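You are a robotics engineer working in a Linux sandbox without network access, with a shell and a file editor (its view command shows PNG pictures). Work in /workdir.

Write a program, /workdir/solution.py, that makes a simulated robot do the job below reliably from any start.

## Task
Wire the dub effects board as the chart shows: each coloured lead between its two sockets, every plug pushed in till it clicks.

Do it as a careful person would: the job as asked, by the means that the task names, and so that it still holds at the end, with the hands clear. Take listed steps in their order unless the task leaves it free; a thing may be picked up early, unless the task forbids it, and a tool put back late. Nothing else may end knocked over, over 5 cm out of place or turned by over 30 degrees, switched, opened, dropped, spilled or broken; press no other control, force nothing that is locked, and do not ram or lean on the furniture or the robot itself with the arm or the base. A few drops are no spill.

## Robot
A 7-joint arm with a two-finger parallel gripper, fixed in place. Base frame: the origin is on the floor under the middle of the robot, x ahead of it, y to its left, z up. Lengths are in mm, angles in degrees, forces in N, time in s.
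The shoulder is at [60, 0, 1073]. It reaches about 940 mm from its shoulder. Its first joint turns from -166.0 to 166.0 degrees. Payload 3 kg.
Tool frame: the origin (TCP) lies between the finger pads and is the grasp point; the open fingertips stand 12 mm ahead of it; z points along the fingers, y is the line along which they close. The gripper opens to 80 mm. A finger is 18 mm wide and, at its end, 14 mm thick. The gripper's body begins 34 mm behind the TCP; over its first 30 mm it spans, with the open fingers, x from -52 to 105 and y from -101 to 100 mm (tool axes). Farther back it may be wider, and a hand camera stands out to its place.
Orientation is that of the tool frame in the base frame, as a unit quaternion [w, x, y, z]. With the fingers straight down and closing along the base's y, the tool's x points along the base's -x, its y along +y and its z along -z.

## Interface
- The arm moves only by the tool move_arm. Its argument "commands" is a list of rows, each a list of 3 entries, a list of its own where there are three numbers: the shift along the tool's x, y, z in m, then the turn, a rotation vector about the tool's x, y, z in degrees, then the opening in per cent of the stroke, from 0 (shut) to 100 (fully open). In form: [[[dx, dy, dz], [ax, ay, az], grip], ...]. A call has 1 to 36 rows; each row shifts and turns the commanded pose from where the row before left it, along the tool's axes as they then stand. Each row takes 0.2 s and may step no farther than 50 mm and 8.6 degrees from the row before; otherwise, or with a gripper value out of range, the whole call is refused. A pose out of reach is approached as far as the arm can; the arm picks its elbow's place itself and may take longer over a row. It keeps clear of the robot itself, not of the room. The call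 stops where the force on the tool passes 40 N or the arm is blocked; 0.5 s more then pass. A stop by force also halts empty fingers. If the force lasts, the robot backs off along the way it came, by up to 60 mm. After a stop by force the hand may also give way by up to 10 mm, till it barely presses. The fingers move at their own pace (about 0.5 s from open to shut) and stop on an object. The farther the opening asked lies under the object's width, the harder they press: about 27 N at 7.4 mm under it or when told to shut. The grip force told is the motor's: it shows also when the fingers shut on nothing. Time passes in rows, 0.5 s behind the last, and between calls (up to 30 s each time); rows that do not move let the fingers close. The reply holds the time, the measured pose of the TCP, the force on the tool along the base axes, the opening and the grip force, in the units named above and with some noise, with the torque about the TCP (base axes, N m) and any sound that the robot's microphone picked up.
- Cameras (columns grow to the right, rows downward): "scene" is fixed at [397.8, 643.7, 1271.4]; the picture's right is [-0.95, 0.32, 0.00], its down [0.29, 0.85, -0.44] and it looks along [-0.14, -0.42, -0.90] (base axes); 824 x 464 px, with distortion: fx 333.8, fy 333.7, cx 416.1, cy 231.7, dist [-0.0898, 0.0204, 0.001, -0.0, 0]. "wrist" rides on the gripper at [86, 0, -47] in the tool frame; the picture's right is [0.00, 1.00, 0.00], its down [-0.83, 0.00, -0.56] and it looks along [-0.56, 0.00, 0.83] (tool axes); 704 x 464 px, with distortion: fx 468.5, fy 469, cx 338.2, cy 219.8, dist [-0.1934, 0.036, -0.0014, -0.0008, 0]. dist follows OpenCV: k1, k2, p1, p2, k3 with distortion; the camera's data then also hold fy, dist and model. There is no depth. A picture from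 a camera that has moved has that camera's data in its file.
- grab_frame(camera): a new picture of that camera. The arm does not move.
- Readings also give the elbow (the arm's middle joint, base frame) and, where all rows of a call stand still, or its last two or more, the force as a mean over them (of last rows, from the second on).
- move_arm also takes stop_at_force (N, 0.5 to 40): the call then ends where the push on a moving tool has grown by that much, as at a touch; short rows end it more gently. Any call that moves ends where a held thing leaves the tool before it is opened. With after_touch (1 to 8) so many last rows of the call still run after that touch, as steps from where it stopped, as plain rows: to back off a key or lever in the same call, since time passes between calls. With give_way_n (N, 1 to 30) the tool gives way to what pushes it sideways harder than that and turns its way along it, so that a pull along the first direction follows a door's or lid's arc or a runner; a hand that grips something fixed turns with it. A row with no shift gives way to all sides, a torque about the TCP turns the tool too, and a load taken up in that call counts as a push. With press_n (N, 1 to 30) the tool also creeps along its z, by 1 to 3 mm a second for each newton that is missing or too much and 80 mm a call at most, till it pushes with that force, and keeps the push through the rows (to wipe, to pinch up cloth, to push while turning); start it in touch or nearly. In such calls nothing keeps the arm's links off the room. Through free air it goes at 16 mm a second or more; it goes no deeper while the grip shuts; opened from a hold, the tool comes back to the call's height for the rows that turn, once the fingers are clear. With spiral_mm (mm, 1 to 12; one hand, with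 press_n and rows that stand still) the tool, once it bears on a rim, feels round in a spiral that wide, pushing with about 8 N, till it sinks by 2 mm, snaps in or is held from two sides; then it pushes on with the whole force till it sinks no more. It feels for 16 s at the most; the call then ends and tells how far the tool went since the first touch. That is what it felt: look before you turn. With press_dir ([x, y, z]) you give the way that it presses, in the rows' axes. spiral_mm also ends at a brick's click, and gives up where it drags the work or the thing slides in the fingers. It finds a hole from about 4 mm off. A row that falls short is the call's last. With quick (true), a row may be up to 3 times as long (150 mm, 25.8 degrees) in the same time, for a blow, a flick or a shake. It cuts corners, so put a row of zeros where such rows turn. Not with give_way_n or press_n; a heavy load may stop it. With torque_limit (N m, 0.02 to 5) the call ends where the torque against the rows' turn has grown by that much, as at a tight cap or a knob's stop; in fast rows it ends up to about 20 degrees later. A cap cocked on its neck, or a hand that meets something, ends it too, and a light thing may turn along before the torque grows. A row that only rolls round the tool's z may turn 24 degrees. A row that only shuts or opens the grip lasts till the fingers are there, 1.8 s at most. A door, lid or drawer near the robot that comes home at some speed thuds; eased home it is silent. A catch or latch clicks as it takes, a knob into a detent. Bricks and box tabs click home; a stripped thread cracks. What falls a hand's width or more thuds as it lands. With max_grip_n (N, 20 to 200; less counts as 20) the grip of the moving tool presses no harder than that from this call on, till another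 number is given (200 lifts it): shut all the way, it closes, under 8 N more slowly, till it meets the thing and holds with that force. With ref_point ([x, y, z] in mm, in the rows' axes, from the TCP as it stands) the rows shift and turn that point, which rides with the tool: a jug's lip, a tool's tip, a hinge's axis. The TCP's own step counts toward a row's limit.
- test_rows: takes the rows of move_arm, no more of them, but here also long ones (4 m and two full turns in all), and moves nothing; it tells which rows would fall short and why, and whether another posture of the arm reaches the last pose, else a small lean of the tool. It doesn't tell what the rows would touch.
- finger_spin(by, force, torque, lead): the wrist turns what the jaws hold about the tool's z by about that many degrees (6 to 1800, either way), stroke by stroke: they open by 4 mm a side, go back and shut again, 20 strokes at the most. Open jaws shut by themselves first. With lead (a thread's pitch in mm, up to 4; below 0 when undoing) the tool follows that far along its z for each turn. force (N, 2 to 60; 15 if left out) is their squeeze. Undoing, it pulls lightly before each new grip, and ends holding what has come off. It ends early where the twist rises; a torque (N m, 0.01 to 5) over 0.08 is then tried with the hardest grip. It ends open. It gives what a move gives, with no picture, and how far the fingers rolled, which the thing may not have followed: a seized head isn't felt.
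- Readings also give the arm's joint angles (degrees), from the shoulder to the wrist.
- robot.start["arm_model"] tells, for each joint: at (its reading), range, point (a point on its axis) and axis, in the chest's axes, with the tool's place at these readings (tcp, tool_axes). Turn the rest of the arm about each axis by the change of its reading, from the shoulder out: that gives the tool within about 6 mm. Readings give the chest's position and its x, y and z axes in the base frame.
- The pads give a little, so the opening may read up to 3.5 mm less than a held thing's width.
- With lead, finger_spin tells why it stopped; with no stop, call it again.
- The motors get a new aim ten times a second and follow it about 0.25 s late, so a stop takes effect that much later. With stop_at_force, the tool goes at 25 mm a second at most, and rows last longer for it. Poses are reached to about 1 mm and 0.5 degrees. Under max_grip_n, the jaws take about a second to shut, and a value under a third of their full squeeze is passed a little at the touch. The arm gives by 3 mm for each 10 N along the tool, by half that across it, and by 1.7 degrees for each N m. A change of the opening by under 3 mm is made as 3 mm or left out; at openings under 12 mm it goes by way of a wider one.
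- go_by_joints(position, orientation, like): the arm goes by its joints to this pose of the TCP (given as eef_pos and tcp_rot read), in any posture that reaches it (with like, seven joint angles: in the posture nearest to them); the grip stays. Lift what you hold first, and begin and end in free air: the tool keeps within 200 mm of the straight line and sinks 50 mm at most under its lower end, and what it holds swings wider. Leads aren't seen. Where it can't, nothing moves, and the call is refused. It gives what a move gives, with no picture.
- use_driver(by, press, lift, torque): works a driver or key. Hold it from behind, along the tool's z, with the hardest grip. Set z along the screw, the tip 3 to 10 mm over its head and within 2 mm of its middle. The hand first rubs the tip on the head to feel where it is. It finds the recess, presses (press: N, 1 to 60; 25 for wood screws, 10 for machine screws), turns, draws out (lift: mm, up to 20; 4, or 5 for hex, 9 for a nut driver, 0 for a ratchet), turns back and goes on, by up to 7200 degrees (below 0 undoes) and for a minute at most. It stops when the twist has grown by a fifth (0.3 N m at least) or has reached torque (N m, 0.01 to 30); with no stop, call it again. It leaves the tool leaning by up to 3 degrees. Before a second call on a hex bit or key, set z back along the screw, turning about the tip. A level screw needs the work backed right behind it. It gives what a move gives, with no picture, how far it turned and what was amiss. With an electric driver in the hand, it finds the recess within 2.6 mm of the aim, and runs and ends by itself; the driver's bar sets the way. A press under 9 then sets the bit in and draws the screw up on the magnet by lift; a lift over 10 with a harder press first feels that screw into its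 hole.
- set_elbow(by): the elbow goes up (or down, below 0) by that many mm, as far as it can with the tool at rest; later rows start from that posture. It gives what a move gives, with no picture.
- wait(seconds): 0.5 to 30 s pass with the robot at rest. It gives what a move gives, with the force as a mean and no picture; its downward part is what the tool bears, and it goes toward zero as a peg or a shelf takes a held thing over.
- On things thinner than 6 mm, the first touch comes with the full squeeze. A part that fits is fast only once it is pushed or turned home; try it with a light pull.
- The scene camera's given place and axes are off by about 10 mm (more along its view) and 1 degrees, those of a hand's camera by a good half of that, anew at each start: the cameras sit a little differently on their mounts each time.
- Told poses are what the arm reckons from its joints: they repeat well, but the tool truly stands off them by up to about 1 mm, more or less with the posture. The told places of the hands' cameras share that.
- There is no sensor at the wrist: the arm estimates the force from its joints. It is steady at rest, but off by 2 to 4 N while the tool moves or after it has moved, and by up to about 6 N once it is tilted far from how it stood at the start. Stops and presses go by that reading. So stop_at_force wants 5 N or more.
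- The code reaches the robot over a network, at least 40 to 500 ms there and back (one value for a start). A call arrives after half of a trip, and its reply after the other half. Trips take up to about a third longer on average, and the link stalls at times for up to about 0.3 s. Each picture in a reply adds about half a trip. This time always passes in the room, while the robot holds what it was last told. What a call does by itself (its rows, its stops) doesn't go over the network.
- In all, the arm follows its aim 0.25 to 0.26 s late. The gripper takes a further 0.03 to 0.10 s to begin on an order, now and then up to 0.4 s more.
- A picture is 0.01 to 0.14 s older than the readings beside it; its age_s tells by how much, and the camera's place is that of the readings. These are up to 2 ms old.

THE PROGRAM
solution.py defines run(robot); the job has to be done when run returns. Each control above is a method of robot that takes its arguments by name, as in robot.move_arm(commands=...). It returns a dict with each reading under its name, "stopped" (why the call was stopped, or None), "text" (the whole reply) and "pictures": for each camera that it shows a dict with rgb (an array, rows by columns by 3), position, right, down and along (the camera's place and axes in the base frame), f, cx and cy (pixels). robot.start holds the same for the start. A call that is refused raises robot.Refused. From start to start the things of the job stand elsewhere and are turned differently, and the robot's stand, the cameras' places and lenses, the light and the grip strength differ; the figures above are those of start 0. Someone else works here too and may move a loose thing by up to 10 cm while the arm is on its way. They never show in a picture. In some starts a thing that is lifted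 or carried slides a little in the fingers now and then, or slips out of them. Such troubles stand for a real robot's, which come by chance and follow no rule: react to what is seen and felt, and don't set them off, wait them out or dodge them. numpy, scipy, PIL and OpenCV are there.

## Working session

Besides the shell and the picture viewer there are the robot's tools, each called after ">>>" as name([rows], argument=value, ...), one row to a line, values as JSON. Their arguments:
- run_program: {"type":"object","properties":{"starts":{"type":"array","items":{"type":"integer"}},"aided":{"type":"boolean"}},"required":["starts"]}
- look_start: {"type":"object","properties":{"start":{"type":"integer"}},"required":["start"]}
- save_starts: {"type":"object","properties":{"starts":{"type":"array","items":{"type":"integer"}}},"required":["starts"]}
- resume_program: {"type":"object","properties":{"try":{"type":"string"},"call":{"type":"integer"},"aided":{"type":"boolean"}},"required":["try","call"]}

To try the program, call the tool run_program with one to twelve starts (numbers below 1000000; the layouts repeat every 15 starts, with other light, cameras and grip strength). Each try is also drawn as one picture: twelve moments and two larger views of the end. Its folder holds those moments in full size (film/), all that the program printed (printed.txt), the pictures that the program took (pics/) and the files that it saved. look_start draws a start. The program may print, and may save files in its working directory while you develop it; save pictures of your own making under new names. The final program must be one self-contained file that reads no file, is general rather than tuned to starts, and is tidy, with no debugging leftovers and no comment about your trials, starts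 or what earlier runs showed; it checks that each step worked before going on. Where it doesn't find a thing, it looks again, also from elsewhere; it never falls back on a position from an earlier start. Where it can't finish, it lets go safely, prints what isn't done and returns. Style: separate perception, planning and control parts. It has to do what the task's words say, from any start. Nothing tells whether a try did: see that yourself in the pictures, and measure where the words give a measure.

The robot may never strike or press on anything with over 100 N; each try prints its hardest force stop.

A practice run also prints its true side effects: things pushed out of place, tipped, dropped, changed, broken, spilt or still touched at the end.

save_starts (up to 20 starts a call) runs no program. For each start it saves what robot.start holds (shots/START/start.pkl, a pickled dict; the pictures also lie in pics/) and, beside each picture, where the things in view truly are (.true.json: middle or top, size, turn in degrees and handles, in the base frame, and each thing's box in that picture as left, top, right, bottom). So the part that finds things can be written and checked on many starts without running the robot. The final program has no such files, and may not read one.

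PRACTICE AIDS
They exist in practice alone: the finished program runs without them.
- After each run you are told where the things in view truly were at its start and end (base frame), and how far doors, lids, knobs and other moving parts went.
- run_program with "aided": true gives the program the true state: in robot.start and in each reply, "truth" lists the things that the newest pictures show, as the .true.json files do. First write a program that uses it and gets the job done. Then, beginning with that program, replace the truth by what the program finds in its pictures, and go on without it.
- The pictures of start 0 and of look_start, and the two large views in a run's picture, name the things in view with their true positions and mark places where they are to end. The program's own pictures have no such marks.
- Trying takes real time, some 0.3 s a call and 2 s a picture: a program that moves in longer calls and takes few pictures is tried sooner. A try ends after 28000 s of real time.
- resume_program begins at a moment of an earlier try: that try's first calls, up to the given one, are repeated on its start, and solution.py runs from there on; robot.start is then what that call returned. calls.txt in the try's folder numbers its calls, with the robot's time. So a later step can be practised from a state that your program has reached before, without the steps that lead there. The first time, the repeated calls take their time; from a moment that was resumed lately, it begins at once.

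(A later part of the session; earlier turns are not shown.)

```bash
cd /workdir && cat src/40_plugs.py src/50_sockets.py
```

```text
# --------------------------------------------------------------------- perception: the plugs

def whiteness(view):
    """White plastic is less yellow than the table, in the light as in the shade."""
    rgb = cv2.GaussianBlur(view.rgb.astype(np.float32), (0, 0), 0.9)
    tint = tint_of(rgb) - tint_of(view.table)
    table = tint[np.linalg.norm(tint, axis=2) < 0.06]
    blue, green = np.moveaxis(tint - (np.median(table, axis=0) if len(table) > 2000 else 0), 2, 0)
    light = rgb[..., 1] / view.table[1]
    neutral = ramp(blue, 0.05, 0.12) * ramp(np.abs(green + 0.04), 0.12, 0.07) * ramp(light, 0.3, 0.45)
    return np.maximum(neutral * ramp(blue - 0.08 * ramp(light, 0.7, 1.0), 0.31, 0.25), ramp(rgb.min(axis=2), 232, 246))


def lead_mask(view, colour):
    """How much each pixel looks like this lead, from 0 to 1."""
    if colour not in view.masks and colour == "white":
        view.masks[colour] = whiteness(view)
    elif colour not in view.masks:
        hue, sat, value = hue_sat_value(cv2.GaussianBlur(view.rgb, (0, 0), 0.7))
        least = 0.48 if colour == "yellow" else 0.38
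        mask = near_hue(hue, *LEAD_HUES[colour]) * ramp(sat, least, least + 0.14) * ramp(value, 0.03, 0.08)
        brightest = cv2.dilate(mask * value, np.ones((5, 5), np.uint8))     # colour bleeds into a dark ground
        view.masks[colour] = mask * ramp(value / (brightest + 0.01), 0.4, 0.65)
    return view.masks[colour]


# Points of a plug's outline: along its sides as (distance from the tip, radius), round the
# barrel's shoulder and round the tip as angles from the middle.
SIDES = np.array([(s, BARREL_RADIUS) for s in (32.5, 35, 37.5, 41, 45, 50, 55, 60)]
                 + [(68, 4.3), (72, 3.9), (76, 3.5)] + [(s, PIN_RADIUS) for s in (4, 8, 12, 16, 20)])
SHOULDER_ANGLES = np.array([-58, -44, -32, 32, 44, 58])
TIP_ANGLES = np.array([-40, -20, 0, 20, 40])
BARREL, BOOT, PIN, SHOULDER, TIP = range(5)
OUTLINE_PART = np.array(2 * (8 * [BARREL] + 3 * [BOOT] + 5 * [PIN]) + 6 * [SHOULDER] + 5 * [TIP])


def outline(view, tips, axes):
    """The outlines of plugs (n of them) in a picture: pixels and outward steps of 1 mm, (n, k, 2)."""
    tips, axes = tips[:, None], axes[:, None]
    offset = view.at - tips
    ahead = np.sum(offset * axes, -1, keepdims=True)
    away = np.maximum(np.linalg.norm(offset - ahead * axes, axis=-1, keepdims=True), 1.1 * BARREL_RADIUS)
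    facing = unit(offset - ahead * axes)
    side = np.cross(axes, facing)
    s, radius = SIDES[:, :1], SIDES[:, 1:]
    points, normals = [], []
    for sign in (1, -1):
        normals.append(radius / away * facing + sign * np.sqrt(1 - (radius / away) ** 2) * side)
        points.append(tips - s * axes + radius * normals[-1])
    half = np.where(ahead + PIN_LENGTH < 0, 1.0, -1.0)
    angles = SHOULDER_ANGLES[:, None]
    rim = (BARREL_RADIUS - 0.4) * (half * cosd(angles) * facing + sind(angles) * side)
    points.append(tips - (PIN_LENGTH + 0.4) * axes + rim)
    outward = np.cross(half * cosd(angles) * side - sind(angles) * facing, view.at - points[-1])
    normals.append(unit(outward * np.sign(np.sum(outward * axes, -1, keepdims=True))))
    ball = tips - PIN_RADIUS * axes
    onward = unit(np.cross(unit(view.at - ball), side))
    onward *= np.sign(np.sum(onward * axes, -1, keepdims=True))
    normals.append(cosd(TIP_ANGLES[:, None]) * onward + sind(TIP_ANGLES[:, None]) * side)
    points.append(ball + PIN_RADIUS * normals[-1])
    points, normals = np.concatenate(points, 1), np.concatenate(normals, 1)
    pixels = view.pixels(points)
    return pixels, view.pixels(points + normals) - pixels


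def plug_fit(views, colour, tips, axes, margin):
    """How well plugs fit the lead's colour, up to 1: coloured `margin` inside the outline, not outside."""
    total, seen = np.zeros(len(tips)), np.zeros(len(tips))
    for view in views:
        mask = lead_mask(view, colour)
        pixels, outward = outline(view, tips, axes)
        inner, outer = sample(mask, pixels - margin * outward), sample(mask, pixels + margin * outward)
        contrast = inner * (1 - outer)
        middle = view.pixels(tips[:, None] - np.arange(35, 62, 5.0)[:, None] * axes[:, None])
        core = sample(mask, middle).mean(1)
        if colour == "white":       # a pin has the tint of white plastic, but is darker
            light = view.linear[..., 1].copy()
            inner *= ramp(sample(light, pixels - outward) / (sample(light, middle).mean(1, keepdims=True) + 1e-3), 0.4, 0.7)
        parts = [contrast[:, OUTLINE_PART == part].mean(1) for part in (BARREL, BOOT, SHOULDER)]
        bare_pin = 1 - np.maximum(inner, outer)[:, OUTLINE_PART == PIN].mean(1)
        shown = view.inside(pixels[:, OUTLINE_PART == BARREL], 2).all(1)
        total += shown * core * (0.42 * parts[0] + 0.18 * parts[1] + 0.2 * parts[2] + 0.2 * bare_pin)
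        seen += shown
    return total / np.maximum(seen, min(2, len(views)))


def polish_plug(views, colour, plug, floor, flat=False):
    """The best fit near a rough plug, by a search that narrows step by step."""
    random = np.random.default_rng(0)
    middle, axis = plug.middle, plug.axis
    freedom = np.array([1.0, 1.0, 0.0 if flat else 1.0])
    for spread in np.geomspace(4.0, 0.25, 12):
        middles = middle + random.normal(0, spread, (160, 3)) * freedom
        axes = unit(axis + random.normal(0, spread / 18, (160, 3)) * freedom)
        middles[:, 2] = np.maximum(middles[:, 2], floor - 2)
        fits = plug_fit(views, colour, middles + PLUG_MIDDLE * axes, axes, np.clip(spread, 1.0, 2.5))
        best = np.argsort(-fits)[:10]
        middle, axis = middles[best].mean(0), unit(axes[best].mean(0))
    tip = middle + PLUG_MIDDLE * axis
    return Plug(tip, axis, float(plug_fit(views, colour, tip[None], axis[None], 2.0)[0]))


def thickness(view, colour):
    """Each pixel's distance to the edge of the lead's colour, as an angle of view (rad)."""
    solid = cv2.morphologyEx(np.uint8(lead_mask(view, colour) > 0.45), cv2.MORPH_CLOSE, np.ones((3, 3), np.uint8))
    return cv2.GaussianBlur(cv2.distanceTransform(solid, cv2.DIST_L2, 5), (0, 0), 1.0) / view.focal[0]


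def radius_at(view, thick, points):
    """How far the lead's colour reaches round points in space, in mm."""
    return view.unwarp(thick, points) * ((points - view.at) @ view.axes[:, 2])


def lying_guesses(views, colour, floor, allowed):
    """Rough plugs that lie on the table, alone or side by side."""
    maps = [thickness(view, colour) for view in views]
    points = views[0].on_level(3 * np.argwhere(maps[0][::3, ::3] >= 0.008)[:, ::-1], floor)
    points = points[allowed(points) & np.all([radius_at(*pair, points) > 4.0 for pair in zip(views, maps)], axis=0)]
    directions = np.array([level(yaw) for yaw in range(0, 360, 12)])
    middles = np.repeat(points[::len(points) // 150 + 1], len(directions), axis=0)
    axes = np.tile(directions, (len(middles) // len(directions), 1))
    tips, guesses = middles + PLUG_MIDDLE * axes, []
    fits = plug_fit(views, colour, tips, axes, 2.5)
    while len(guesses) < 5 and fits.max(initial=0.0) > 0.3:
        best = np.argmax(fits)
        guesses.append(Plug(tips[best], axes[best], fits[best]))
        fits[(np.linalg.norm(middles - middles[best], axis=1) < 11) & (axes @ axes[best] > 0.3)] = 0
    return guesses


def barrel_spots(views, colour, floor, allowed):
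    """Points in space at which the views show something of the colour that is as thick as a barrel."""
    maps, heights = [thickness(view, colour) for view in views], floor + np.arange(0, 150, 3.0)
    spots = []
    for view, thick in zip(views, maps):
        ridge = (thick >= cv2.dilate(thick, np.ones((7, 7), np.uint8))) & (thick > 0.008)
        points = np.stack([view.on_level(np.argwhere(ridge)[:, ::-1], z) for z in heights], 1)
        radii = np.array([radius_at(*pair, points) for pair in zip(views, maps)])
        fit = np.mean(ramp(radii, 3.0, 6.3) * ramp(radii, 12.0, 9.0), axis=0) * allowed(points)
        fit -= 0.0005 * np.arange(len(heights))
        spots += [(row.max(), line[row.argmax()]) for row, line in zip(fit, points) if row.max() > 0.55]
    chosen = []
    for _, point in sorted(spots, key=lambda spot: -spot[0]):
        if all(np.linalg.norm(point - other) > 12 for other in chosen):
            chosen.append(point)
    return chosen[:24]


def raised_guesses(views, colour, floor, allowed):
    """Rough plugs at any height and in any direction."""
    rank = np.arange(220)
    z = 1 - (rank + 0.5) * 2 / len(rank)
    directions = np.column_stack([np.sqrt(1 - z * z) * cosd(rank * 137.508), np.sqrt(1 - z * z) * sind(rank * 137.508), z])
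    axes = np.tile(directions, (3, 1))
    reach = PLUG_MIDDLE + np.repeat([-7.0, 0.0, 7.0], len(directions))[:, None]
    guesses = []
    for spot in barrel_spots(views, colour, floor, allowed):
        fits = plug_fit(views, colour, spot + reach * axes, axes, 2.5)
        for _ in range(2):
            best = np.argmax(fits)
            guesses.append(Plug(spot + reach[best] * axes[best], axes[best], fits[best]))
            fits[axes @ axes[best] > 0.3] = 0
    return [plug for plug in best_first(guesses)[:8] if plug.score > 0.3]


def best_first(plugs):
    return sorted(plugs, key=lambda plug: -plug.score)


def find_plugs(views, colour, table_z, allowed):
    """The plugs of a colour that the views show at allowed places, best first.

    One view finds those that lie on the table; any other pose takes two views from different places.
    """
    floor, flat = table_z + BARREL_RADIUS, len(views) == 1
    guesses = lying_guesses(views, colour, floor, allowed)
    guesses += [] if flat else raised_guesses(views, colour, floor, allowed)
    plugs = []
    for plug in best_first(polish_plug(views, colour, guess, floor, flat) for guess in guesses):
        if plug.score > 0.55 and allowed(plug.middle) and all(np.linalg.norm(plug.middle - other.middle) > 12 for other in plugs):
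            plugs.append(plug)
    return plugs


BLUR = 0.5


def edges_near(view, colour, plug, reach):
    """The likeliest edge within `reach` of each outline point: its pixel, normal and clearness."""
    pixels, outward = (part[0] for part in outline(view, plug.tip[None], plug.axis[None]))
    normals, scale = unit(outward), np.median(np.linalg.norm(outward, axis=1))
    width = reach * scale + 1.0
    steps = np.arange(-np.ceil(width) - 2.5, np.ceil(width) + 2.6, 0.5)
    along = normals[:, ::-1] * [1, -1] * 0.5 * scale
    lines = pixels[:, None] + steps[:, None] * normals[:, None]

    def steps_in(image):
        profile = sum(sample(image, lines + shift * along[:, None]) for shift in (-1, 0, 1)) / 3
        return profile[:, 4:] - profile[:, :-4]

    metal = (OUTLINE_PART == PIN) | (OUTLINE_PART == TIP)
    colour_ends = -np.where(metal[:, None], 0.5 * steps_in(lead_mask(view, "white")), steps_in(lead_mask(view, colour)))
    change = np.linalg.norm(steps_in(view.smooth), axis=2)
    change = np.minimum(change, 2.0) + 0.2 * change + 3 * np.maximum(colour_ends, 0)
    steps, each = steps[2:-2], np.arange(len(pixels))
    peaks = (change[:, 3:-3] >= change[:, 4:-2]) & (change[:, 3:-3] >= change[:, 2:-4])
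    best = 3 + np.argmax(peaks * change[:, 3:-3] * np.exp(-0.7 * (steps[3:-3] / width) ** 2), axis=1)
    clear = ramp(change[each, best], 0.15, 0.8) * peaks.any(axis=1) * view.inside(pixels, 4)
    change = np.linalg.norm(steps_in(view.linear), axis=2)      # blur mixes light: only here is an edge in its true place
    best += np.argmax([change[each, best + k] for k in range(-2, 3)], axis=0) - 2
    a, b, c = (change[each, best + k] for k in (-1, 0, 1))
    offset = steps[best] + 0.25 * np.clip((a - c) / np.minimum(a - 2 * b + c, -1e-9), -1, 1)
    return pixels + offset[:, None] * normals, normals, clear


def fit_edges(views, colour, plug, expected=lambda guess: [], shown=1.0):
    """The plug whose outline lies on the edges in the views, and the share of edges that agree.

    `expected` gives what else is known of the plug, as misses in standard deviations. Blur makes all
    of the outline a little too wide or too narrow; that is fitted too.
    """
    across = np.array(normals_of(plug.axis))

    def plug_of(x):
        axis = unit(plug.axis + x[3:5] @ across / 30)
        return Plug(plug.middle + x[:3] + PLUG_MIDDLE * axis, axis, plug.score)

    def misses(x):
        guess = plug_of(x)
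        return x[5] + np.concatenate([np.sum((outline(view, guess.tip[None], guess.axis[None])[0][0] - found) * normals, axis=1)
                                      for view, (found, normals, _) in zip(views, edges)])

    def residuals(x):
        miss = misses(x)
        return np.r_[weights * miss / np.sqrt(1 + (miss / tolerance) ** 2) / 0.7, expected(plug_of(x)), x[:5] / 8, x[5] / BLUR]

    x = np.zeros(6)
    for reach, tolerance in ((1.6, 3.0), (1.0, 1.5), (0.5, 1.0)):
        edges = [edges_near(view, colour, plug_of(x), reach) for view in views]
        weights = np.concatenate([clear * shown for _, _, clear in edges])
        x = least_squares(residuals, x, method="lm", max_nfev=60).x
    agreeing = np.sum(weights * (np.abs(misses(x)) < 1.2)) / np.sum(shown * np.ones((len(views), len(OUTLINE_PART))))
    return plug_of(x), float(agreeing)


def plug_again(view, colour, plug):
    """A plug's place from a closer view, its height and dip being known; None if it isn't there."""
    def as_before(guess):
        return [(guess.middle[2] - plug.middle[2]) / 0.4, (guess.axis[2] - plug.axis[2]) / 0.02]

    found, agreeing = fit_edges([view], colour, polish_plug([view], colour, plug, -np.inf, flat=True), as_before)
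    return found if agreeing > 0.3 and found.score > 0.35 else None


FRONT = np.r_[SIDES[:, 0], SIDES[:, 0], np.zeros(11)] < 40      # the outline's points that the fingers don't hide


def edge_contrast(view, pixels, outward):
    """How much the picture changes across an outline at each of its points, up to 1."""
    inner, outer = (sample(view.smooth, pixels + margin * outward) for margin in (-0.7, 0.7))
    return ramp(np.linalg.norm(inner - outer, axis=2), 0.2, 2.0) ** 0.7


def front_fit(views, colour, tips, axes):
    """How well the fronts of held plugs stand out in views that differ only in their background."""
    pixels, outward = (part[:, FRONT] for part in outline(views[0], tips, axes))
    parts, contrasts = OUTLINE_PART[FRONT], [edge_contrast(view, pixels, outward) for view in views]
    contrast = (np.mean(contrasts, axis=0) + np.min(contrasts, axis=0)) / 2
    mask = sum(lead_mask(view, colour) for view in views) / len(views)
    coloured = sample(mask, pixels - outward) * (1 - sample(mask, pixels + outward))
    return (sum(weight * contrast[:, parts == part].mean(1)
                for part, weight in ((BARREL, 0.25), (SHOULDER, 0.25), (PIN, 0.3), (TIP, 0.2)))
            + 0.5 * coloured[:, (parts == BARREL) | (parts == SHOULDER)].mean(1))


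def held_plug(views, colour, expected, spread):
    """The plug between the fingers, from views in the tool frame.

    Its swing, reach and offset are likely within `spread` of those of `expected`, unless it has slid.
    """
    def surprise(swing, reach, offset):
        return np.stack([swing - expected.swing, reach - expected.reach, offset - expected.offset], -1) / spread

    def unlikelihood(*measures):
        return np.log1p(np.sum(surprise(*measures) ** 2, -1) / 2)

    def between_pads(guess):
        miss = surprise(guess.swing, guess.reach, guess.offset)
        return np.r_[guess.at(guess.reach)[1] / 1.0, guess.axis[1] / 0.02, 2 * miss / np.sqrt(1 + miss @ miss / 9)]

    def refined(tip, axis):
        plug, agreeing = fit_edges(views, colour, Plug(tip, axis), between_pads, FRONT * 1.0)
        fit = front_fit(views, colour, plug.tip[None], plug.axis[None])[0]
        return Plug(plug.tip, plug.axis, 0.6 * (agreeing + fit) - 0.03 * unlikelihood(plug.swing, plug.reach, plug.offset))

    swing, reach, offset = (a.ravel() for a in np.meshgrid(np.arange(-32, 116, 3.0), np.arange(38, 70, 1.0),
                                                           np.arange(-11, 11.1, 1.0)))
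    plugs, found = held_as(swing, reach, offset), []
    for count in (1, 4):        # the first fit tells how far to the side the plug seems to be
        tips = plugs.tip + [0.0, found[0].at(20)[1] if found else 0.0, 0.0]
        promise = front_fit(views, colour, tips, plugs.axis) - 0.04 * unlikelihood(swing, reach, offset)
        for _ in range(count):
            best = np.argmax(promise)
            found.append(refined(tips[best], plugs.axis[best]))
            promise[(np.linalg.norm(tips - tips[best], axis=1) < 3) & (np.abs(swing - swing[best]) < 9)] = -1
    return max(found, key=lambda plug: plug.score)


def standing_plug(board, socket, height=0.0):
    """A plug upright in a socket, `height` above home."""
    return Plug(board.socket(socket) + UP * (height - PIN_LENGTH), -UP)


def height_in_socket(views, board, socket, colour):
    """How far above home a plug of this colour stands in the socket; None if none is seen there.

    The barrel's foot takes on the colour of the pedal, so it is the edges that give the height.
    """
    heights = np.arange(-2.0, PIN_LENGTH - 4, 0.5)
    tips, axes = standing_plug(board, socket).tip + heights[:, None] * UP, np.tile(-UP, (len(heights), 1))
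    fits = np.array([plug_fit([view], colour, tips, axes, 1.2) for view in views])
    if fits.max() < 0.4:
        return None
    feet = np.array([edge_contrast(view, *outline(view, tips, axes))[:, OUTLINE_PART == SHOULDER].mean(1) for view in views])
    return float(heights[np.argmax(np.sum(fits * feet, axis=0))])


def looks_empty(views, board, socket):
    """Whether any view shows the socket's open hole."""
    return any(list(SOCKETS).index(socket) in find_marks(view, board, 0.8, 1.6) for view in views)
```

```bash
cd /workdir && cat src/60_plan.py src/70_arm.py
```

```text
# ----------------------------------------------------------------------------------- planning

# Heights of the TCP over the board's top.
LOW_CARRY, OVER_LOOPS, FREE_TRAVEL = 80, 140, 210
LEAD_LANDS, LEAD_HANGS, LEAD_CLEARS_BOARD = 255, 345, 430

# The board's solid parts: u from, u to, v from, v to, top.
BLOCKS = ([(-PLATE_HALF_WIDTH, PLATE_HALF_WIDTH, PLATE_FRONT, PLATE_BACK, PLATE_TOP),
           (-MIXER_HALF_WIDTH, MIXER_HALF_WIDTH, MIXER_FRONT, MIXER_BACK, 0)]
          + [(u - PEDAL_HALF_WIDTH, u + PEDAL_HALF_WIDTH, PEDAL_FRONT, PEDAL_BACK, 0) for u in PEDAL_U]
          + [(u - SWITCH_RADIUS, u + SWITCH_RADIUS, SWITCH_V - SWITCH_RADIUS, SWITCH_V + SWITCH_RADIUS, SWITCH_HEIGHT)
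             for u in PEDAL_U])
# A plug as a row of balls: distance from the tip, radius.
PLUG_BALLS = np.array([(s, PIN_RADIUS) for s in (3, 9, 15, 21, 27)] + [(s, BARREL_RADIUS) for s in (35, 42, 50, 58)]
                      + [(s, BOOT_RADIUS) for s in (67, 73)])


def above_ground(board, points, margin=0.0):
    """How high points are over the table, the board and the chart, each grown sideways by `margin`."""
    u, v, height = np.moveaxis(board.local(points), -1, 0)
    ground = TABLE_TOP + np.maximum(v - CHART_FOOT, 0) * CHART_SLOPE * (np.abs(u) < CHART_HALF_WIDTH)
    for left, right, front, back, top in BLOCKS:
        within = (u > left - margin) & (u < right + margin) & (v > front - margin) & (v < back + margin)
        ground = np.where(within, np.maximum(ground, top), ground)
    return height - ground


def from_plugs(plugs, points):
    """The least distance between the plugs and the points, with all that is straight above these."""
    if not plugs:
        return np.inf
    balls = np.concatenate([plug.at(PLUG_BALLS[:, 0]) for plug in plugs])
    apart = np.hypot(cdist(points[:, :2], balls[:, :2]), np.maximum(points[:, 2:] - balls[:, 2], 0))
    return float(np.min(apart - np.tile(PLUG_BALLS[:, 1], len(plugs))))


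def clutter(views, points):
    """The share of the points at which every view shows a lead."""
    shown = [np.max([view.unwarp(lead_mask(view, colour), points) for colour in COLOURS], axis=0) for view in views]
    return float(np.mean(np.min(shown, axis=0))) if views else 0.0


def face(xs, ys, z):
    return np.array([(x, y, z) for x in xs for y in ys], float)


def finger_ends(opening, inner=None):
    """Points of the fingers' end faces in the tool frame, reaching in to `inner` if it is given."""
    ys = np.linspace(opening / 2 if inner is None else inner, opening / 2 + FINGER_THICKNESS, 5)
    return face(np.linspace(-FINGER_HALF_WIDTH, FINGER_HALF_WIDTH, 5), np.r_[ys, -ys], FINGER_END)


def hand_points(opening):
    """Points all over the side of the hand that faces the work, in the tool frame."""
    flanks = [face((-FINGER_HALF_WIDTH, 0, FINGER_HALF_WIDTH), np.array([-1, 1]) * (opening / 2 + 16 - z / 4), z)
              for z in (4, -4, -12, -20, -28)]
    body = [face(np.linspace(x0, x1, int((x1 - x0) / 7) + 2), np.linspace(-half, half, int(half / 3.5) + 2), z)
            for x0, x1, half, z in HAND_FACES]
    return np.concatenate([finger_ends(opening)] + flanks + body)


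def wrist_angle(pose):
    """About where the last joint stands at this pose."""
    return WRIST_MIDDLE + wrap(heading(pose.at - SHOULDER_AT) + 180.0 - pose.yaw - WRIST_MIDDLE)


def wrist_strain(pose):
    """By how many degrees the last joint would be too near its stop."""
    return max(0.0, abs(wrist_angle(pose) - WRIST_MIDDLE) - WRIST_PLAY)


def turning_path(start, goal, wrist):
    """Poses along a straight line that turn the way the last joint, now at `wrist`, has room to."""
    now = wrist + wrap(wrist_angle(start) - wrist)
    spin = now - wrist_angle(goal) + wrap(heading(goal.at - SHOULDER_AT) - heading(start.at - SHOULDER_AT))
    return [Pose(start.at + part * (goal.at - start.at),
                 tool_axes(start.yaw + part * spin, start.lean + part * (goal.lean - start.lean)))
            for part in np.linspace(0, 1, int(abs(spin) // 60) + 2)[1:]]


def view_pose(target, yaw, lean, distance):
    """The tool's pose at which its camera looks at the target from this distance."""
    axes = tool_axes(yaw, lean)
    return Pose(target - axes @ (CAMERA_AT + distance * CAMERA_LOOKS), axes)


@dataclass
class Grasp:
    """The fingers come down at `entry`, slide along the plug to `pose` and shut there."""
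    entry: Pose
    pose: Pose
    opening: float
    cost: float = 0.0

    def likeness(self, other):
        """Up to 1 where the fingers of both grasps come down at the same places."""
        mine, theirs = (grasp.entry.world(face([0], np.array([-1, 1]) * (grasp.opening + FINGER_THICKNESS) / 2, 0))
                        for grasp in (self, other))
        return float(np.mean(np.exp(-(cdist(mine, theirs).min(axis=1) / 7) ** 2)))


def plan_grasp(board, plug, others, views=(), failed=()):
    """The best grasp across the barrel with the camera on the pin's side; None if there's no room.

    Where something lies close beside the barrel, the fingers come down elsewhere along the plug
    and push it aside as they slide into place.
    """
    dip = float(np.degrees(np.arcsin(-plug.axis[2])))
    skews = (0, -8, 8, -16, 16, -24, 24) if dip < 65 else range(-180, 180, 20)
    slides = (0, 12, 24, 36, 48, 60, 72, -12, -24, -36) if abs(dip) < 30 else (0,)
    others = [other for other in others if np.linalg.norm(other.middle - plug.middle) < 200]
    best = None
    for skew, station, spare in product(skews, (52, 55, 49), (13, 7)):
        slant = min(abs(skew), 24) * (dip < 65)
        opening = (2 * BARREL_RADIUS + 2 * FINGER_HALF_WIDTH * sind(slant)) / cosd(slant) + spare
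        pose = Pose(plug.at(station), tool_axes(heading(plug.axis) + skew, max(min(dip + 5, 0), -35)))
        hand = hand_points(opening)
        leeway = np.where(hand[:, 2] < FINGER_END, 2.5, 0.2)
        too_low = max(np.max(leeway - above_ground(board, pose.world(hand), 2.0)), 0.5)
        pose = pose.shifted(UP * too_low)
        awkward = (abs(skew) / (10 if dip < 65 else 90) + abs(station - 52) / 6 + 0.5 * (spare < 10)
                   + wrist_strain(pose) / 3 + max(too_low - 5.5, 0))
        if too_low > 8.5 or (best and awkward > best.cost):
            continue
        body_room = from_plugs(others, pose.world(hand[hand[:, 2] < -25]))
        for slide in slides:
            grasp = Grasp(pose.shifted(slide * level(heading(plug.axis))), pose, opening)
            passed = np.linspace(grasp.entry.world(hand), pose.world(hand), 3)
            room = min(body_room, from_plugs(others, passed[0]))
            if room < -0.5 or np.any(above_ground(board, passed, 2.0) < leeway - 0.1):
                continue
            under = grasp.entry.world(finger_ends(opening, BARREL_RADIUS + 4) - [0, 0, CORD_RADIUS])
            grasp.cost = (awkward + (slide != 0) + abs(slide) / 25 + 1.5 * max(3 - room, 0) + 15 * clutter(views, under)
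                          + 4 * sum(grasp.likeness(before) for before in failed))
            if best is None or grasp.cost < best.cost:
                best = grasp
    return best


UPRIGHT = held_as(0.0, 52.0, 0.0)       # a plug in the middle of the pads, along the fingers
NEARLY_UPRIGHT = 14.0                   # the swing up to which a lean of the hand makes up for it


def when_swung(held):
    """How a held plug is likely to sit once it is swung upright: it creeps away from the camera."""
    return held_as(3.5, held.reach + 1, held.offset - 6.5 * sind(held.swing))


def sits_well(held):
    """Whether the held plug lies deep enough between the pads to be swung and pushed."""
    offset = (held if held.swing < NEARLY_UPRIGHT else when_swung(held)).offset
    return 45 < held.reach < 61.5 and -20 < held.swing < 110 and -9.5 < offset < 8


# A held plug is swung upright along this course. Each step gives its swing in the tool and the
# tool's lean; together they set how steeply the plug points at the wall.
PIVOT_SWINGS = (-4, 8, 25, 40, 60, 75, 100)
PIVOT_LEANS = (-20, -10, 0, 10, 20, 25, 25)
WALL_U, WALL_V, WALL_DEPTH = PEDAL_U[-1] + PEDAL_HALF_WIDTH, -35.0, 7.0


def pivot_path(board, held, side):
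    """Poses that keep the held plug's tip on the outer pedal's wall while the hand goes over it."""
    inward, grip = level(board.inward(side)), held.at(held.reach)
    ball = board.point(side * WALL_U, WALL_V, -WALL_DEPTH) - inward * (PIN_RADIUS - 1)
    poses = []
    for swing in np.linspace(held.swing, PIVOT_SWINGS[0], int(held.swing // 8) + 3):
        lean = np.interp(swing, PIVOT_SWINGS, PIVOT_LEANS)
        axes = tool_axes(board.inward(side), lean)
        axis = axes @ [sind(swing), 0, cosd(swing)]
        poses.append(Pose(ball - axis * (held.reach - PIN_RADIUS) - axes @ grip, axes))
    return poses


def over_socket(board, socket, held, yaw, height):
    """The tool's pose at which the held plug stands upright with its tip `height` over the socket."""
    axes = tool_axes(yaw, held.swing)
    return Pose(board.socket(socket) + UP * height - axes @ held.tip, axes)


def plan_push(board, socket, held, standing, side, failed=()):
    """The yaw at which the hand has most room to push the held plug home; None if there is none."""
    hand, options = hand_points(RELEASE_OPENING), []
    for twist in range(-165, 181, 15):
        yaw = board.inward(side) + twist
        pose = over_socket(board, socket, held, yaw, -PIN_LENGTH)
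        points = pose.world(hand)
        room = min(from_plugs(standing, points), above_ground(board, points, 2.0).min() - 2)
        cost = (abs(twist) / 45 + max(2 - room, 0) + wrist_strain(pose) / 3
                + 0.7 * sum(abs(wrap(yaw - before)) < 25 for before in failed))
        if room > -2:
            options.append((cost, yaw))
    return min(options)[1] if options else None


def plan_anchor(sockets, lies):
    """Which socket to take first, and the side to which the rest of the lead is then laid out."""
    return min(product(sockets, (-1, 1)), key=lambda choice: 40 * (choice[1] != lies)
               + 4 * max(0, 50 - choice[1] * SOCKETS[choice[0]][0]) - 0.1 * choice[1] * SOCKETS[choice[0]][0])


def plan_order(wiring, lying):
    """The leads, given the u at which each lies, in the order in which to wire them.

    Those next to the board come first, but none whose first plug another lead would be laid out over.
    """
    anchors = {colour: plan_anchor(wiring[colour], np.sign(u)) for colour, u in lying.items()}

    def in_way_of(colour, other):
        (u, v), (other_u, other_v) = SOCKETS[anchors[colour][0]], SOCKETS[anchors[other][0]]
        return v == other_v and (u - other_u) * anchors[other][1] > 0

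    order = []
    while len(order) < len(lying):
        left = [colour for colour in lying if colour not in order]
        order.append(min(left, key=lambda colour: (any(in_way_of(colour, other) for other in left), abs(lying[colour]))))
    return order + [colour for colour in COLOURS if colour not in order]


def lay_out_path(board, socket, side, aside):
    """Poses from one at which the lead hangs free, by one at which its other plug lands, to the socket."""
    u, v = SOCKETS[socket]
    out, across = max(side * u + 140, 265), 0.6 * v + aside
    return [Pose(board.point(*place), tool_axes(board.inward(side))) for place in
            ((side * (out + 25), across, LEAD_HANGS), (side * out, across, LEAD_LANDS), (u, v, OVER_LOOPS))]


def plan_resting_place(board, now, side, anchor, others, views):
    """A pose near the present one at which to put a plug down on free table, within its cord's reach."""
    hand, options = hand_points(45.0), []
    for u, v, yaw in product(range(240, 420, 25), range(-50, 111, 20), (now.yaw, board.yaw - 90, board.inward(-side))):
        pose = Pose(board.point(side * u, v, TABLE_TOP + FINGER_END), tool_axes(yaw))
        patch = pose.world(face(np.arange(-30, 56, 8), np.arange(-32, 33, 8), FINGER_END - CORD_RADIUS))
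        stretch = 0 if anchor is None else max(np.linalg.norm(pose.at - board.socket(anchor)) - 210, 0)
        cost = (np.linalg.norm((pose.at - now.at)[:2]) / 100 + abs(wrap(yaw - now.yaw)) / 90 + stretch / 10
                + max(20 - from_plugs(others, patch), 0) / 5 + max(12 - from_plugs(others, pose.world(hand)), 0) / 3
                + 20 * np.mean(above_ground(board, patch, 8.0) < 0) + 30 * clutter(views, patch) + wrist_strain(pose))
        options.append((cost, len(options), pose))
    return min(options)[2]

# --------------------------------------------------------------------------- control: the arm

class Setback(Exception):
    """A step didn't work. The job goes on from what the pictures then show."""


class Arm:
    """Moves the tool through poses, keeping track of the pose that it was last told to hold."""

    MOST_ROWS = 36

    def __init__(self, robot):
        self.robot = robot
        self.reading = robot.start
        self.aim = self.pose
        self.opening = self.gap
        self.mount, self.table_colour = np.zeros(6), None
        self.heard = ""

    @property
    def pose(self):
        w, x, y, z = self.reading["tcp_rot"]
        return Pose(np.array(self.reading["eef_pos"], float), Rotation.from_quat([x, y, z, w]).as_matrix())

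    @property
    def force(self):
        return np.array(self.reading["contact_force"], float)

    @property
    def gap(self):
        return float(self.reading["finger_gap"])

    @property
    def joints(self):
        return self.reading["joint angles"]

    def steps(self, poses, step, swing):
        """The way from the aim through the poses, in steps of `step` mm and `swing` degrees at most."""
        way = [self.aim]
        for goal in poses:
            start = way[-1]
            spin = Rotation.from_matrix(start.axes.T @ goal.axes).as_rotvec()
            count = np.ceil(max(np.linalg.norm(goal.at - start.at) / step, np.degrees(np.linalg.norm(spin)) / swing, 1))
            way += [Pose(start.at + part * (goal.at - start.at), start.axes @ Rotation.from_rotvec(part * spin).as_matrix())
                    for part in np.arange(1, count + 1) / count]
        return way[1:]

    def send(self, way, **options):
        """One call along the way; False if something stopped the tool or it fell short."""
        rows = [[(start.local(end.at) / 1000).tolist(),
                 Rotation.from_matrix(start.axes.T @ end.axes).as_rotvec(degrees=True).tolist(),
                 min(self.opening / 0.8, 100.0)] for start, end in zip([self.aim] + way, way)]
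        self.reading = self.robot.move_arm(commands=rows, **options)
        self.heard += str(self.reading.get("heard") or "")
        give = 8 + 0.5 * np.linalg.norm(self.force)
        there = (not self.reading["stopped"] and "out of reach" not in self.reading["text"]
                 and np.linalg.norm(self.pose.at - way[-1].at) < give)
        self.aim = way[-1] if there else self.pose
        return there

    def move(self, *poses, step=40.0, swing=8.0, **options):
        way = self.steps(poses, step, swing)
        return all(self.send(way[first:first + self.MOST_ROWS], **options) for first in range(0, len(way), self.MOST_ROWS))

    def rise(self, by, **options):
        return self.move(self.aim.shifted(UP * by), **options)

    def glide(self, *poses, step):
        """Go through the poses with a gentle start and stop, so that a hanging lead doesn't swing."""
        fine, way, done = self.steps(poses, 1.0, 7.0 / step), [], 0.0
        while done < len(fine):
            done += min(step, step * (len(way) + 1) / 6, np.sqrt(step / 3 * (len(fine) - done)) + 0.3)
            way.append(fine[int(np.clip(done - 1, 0, len(fine) - 1))])
        return self.move(*way, step=45.0, swing=8.5)

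    def path_to(self, goal, z):
        """Poses that lead up to the height z, across, and down to the goal."""
        start = self.aim.raised_to(z)
        return [start, *turning_path(start, goal.raised_to(z), self.joints[6]), goal]

    def travel(self, goal, z, **options):
        return self.move(*self.path_to(goal, z), goal, **options)

    def rest(self, rows=1, **options):
        return self.send([self.aim] * rows, **options)

    def open_to(self, gap):
        self.opening = gap
        return self.rest()

    def settle(self):
        """In free air: come to rest and count from there, which takes the arm's small lag out."""
        self.rest()
        self.aim = self.pose

    def bear(self, force, most=4.0):
        """One step towards bearing down with this force, or pulling if it is below 0, giving way sideways."""
        sideways = np.clip(SIDE_GIVE * self.force[:2], -1.5, 1.5)
        self.move(self.aim.shifted(np.r_[sideways, np.clip(AXIAL_GIVE * (self.force[2] - force), -most, most)]))

    def centre_elbow(self):
        """In free air: bring an elbow that has drifted to the side back over the line to the tool."""
        if abs(self.joints[2]) > 22:
            like = [heading(self.aim.at - SHOULDER_AT), 20.0, 0.0, 110.0, 0.0, 55.0, wrist_angle(self.aim)]
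            with suppress(self.robot.Refused):
                self.reading = self.robot.go_by_joints(position=self.reading["eef_pos"],
                                                       orientation=self.reading["tcp_rot"], like=like)
                self.aim = self.pose

    def look(self, camera="wrist"):
        picture = self.robot.grab_frame(camera=camera)["pictures"][camera]
        return View(picture, self.mount, self.table_colour) if camera == "wrist" else View(picture)
```

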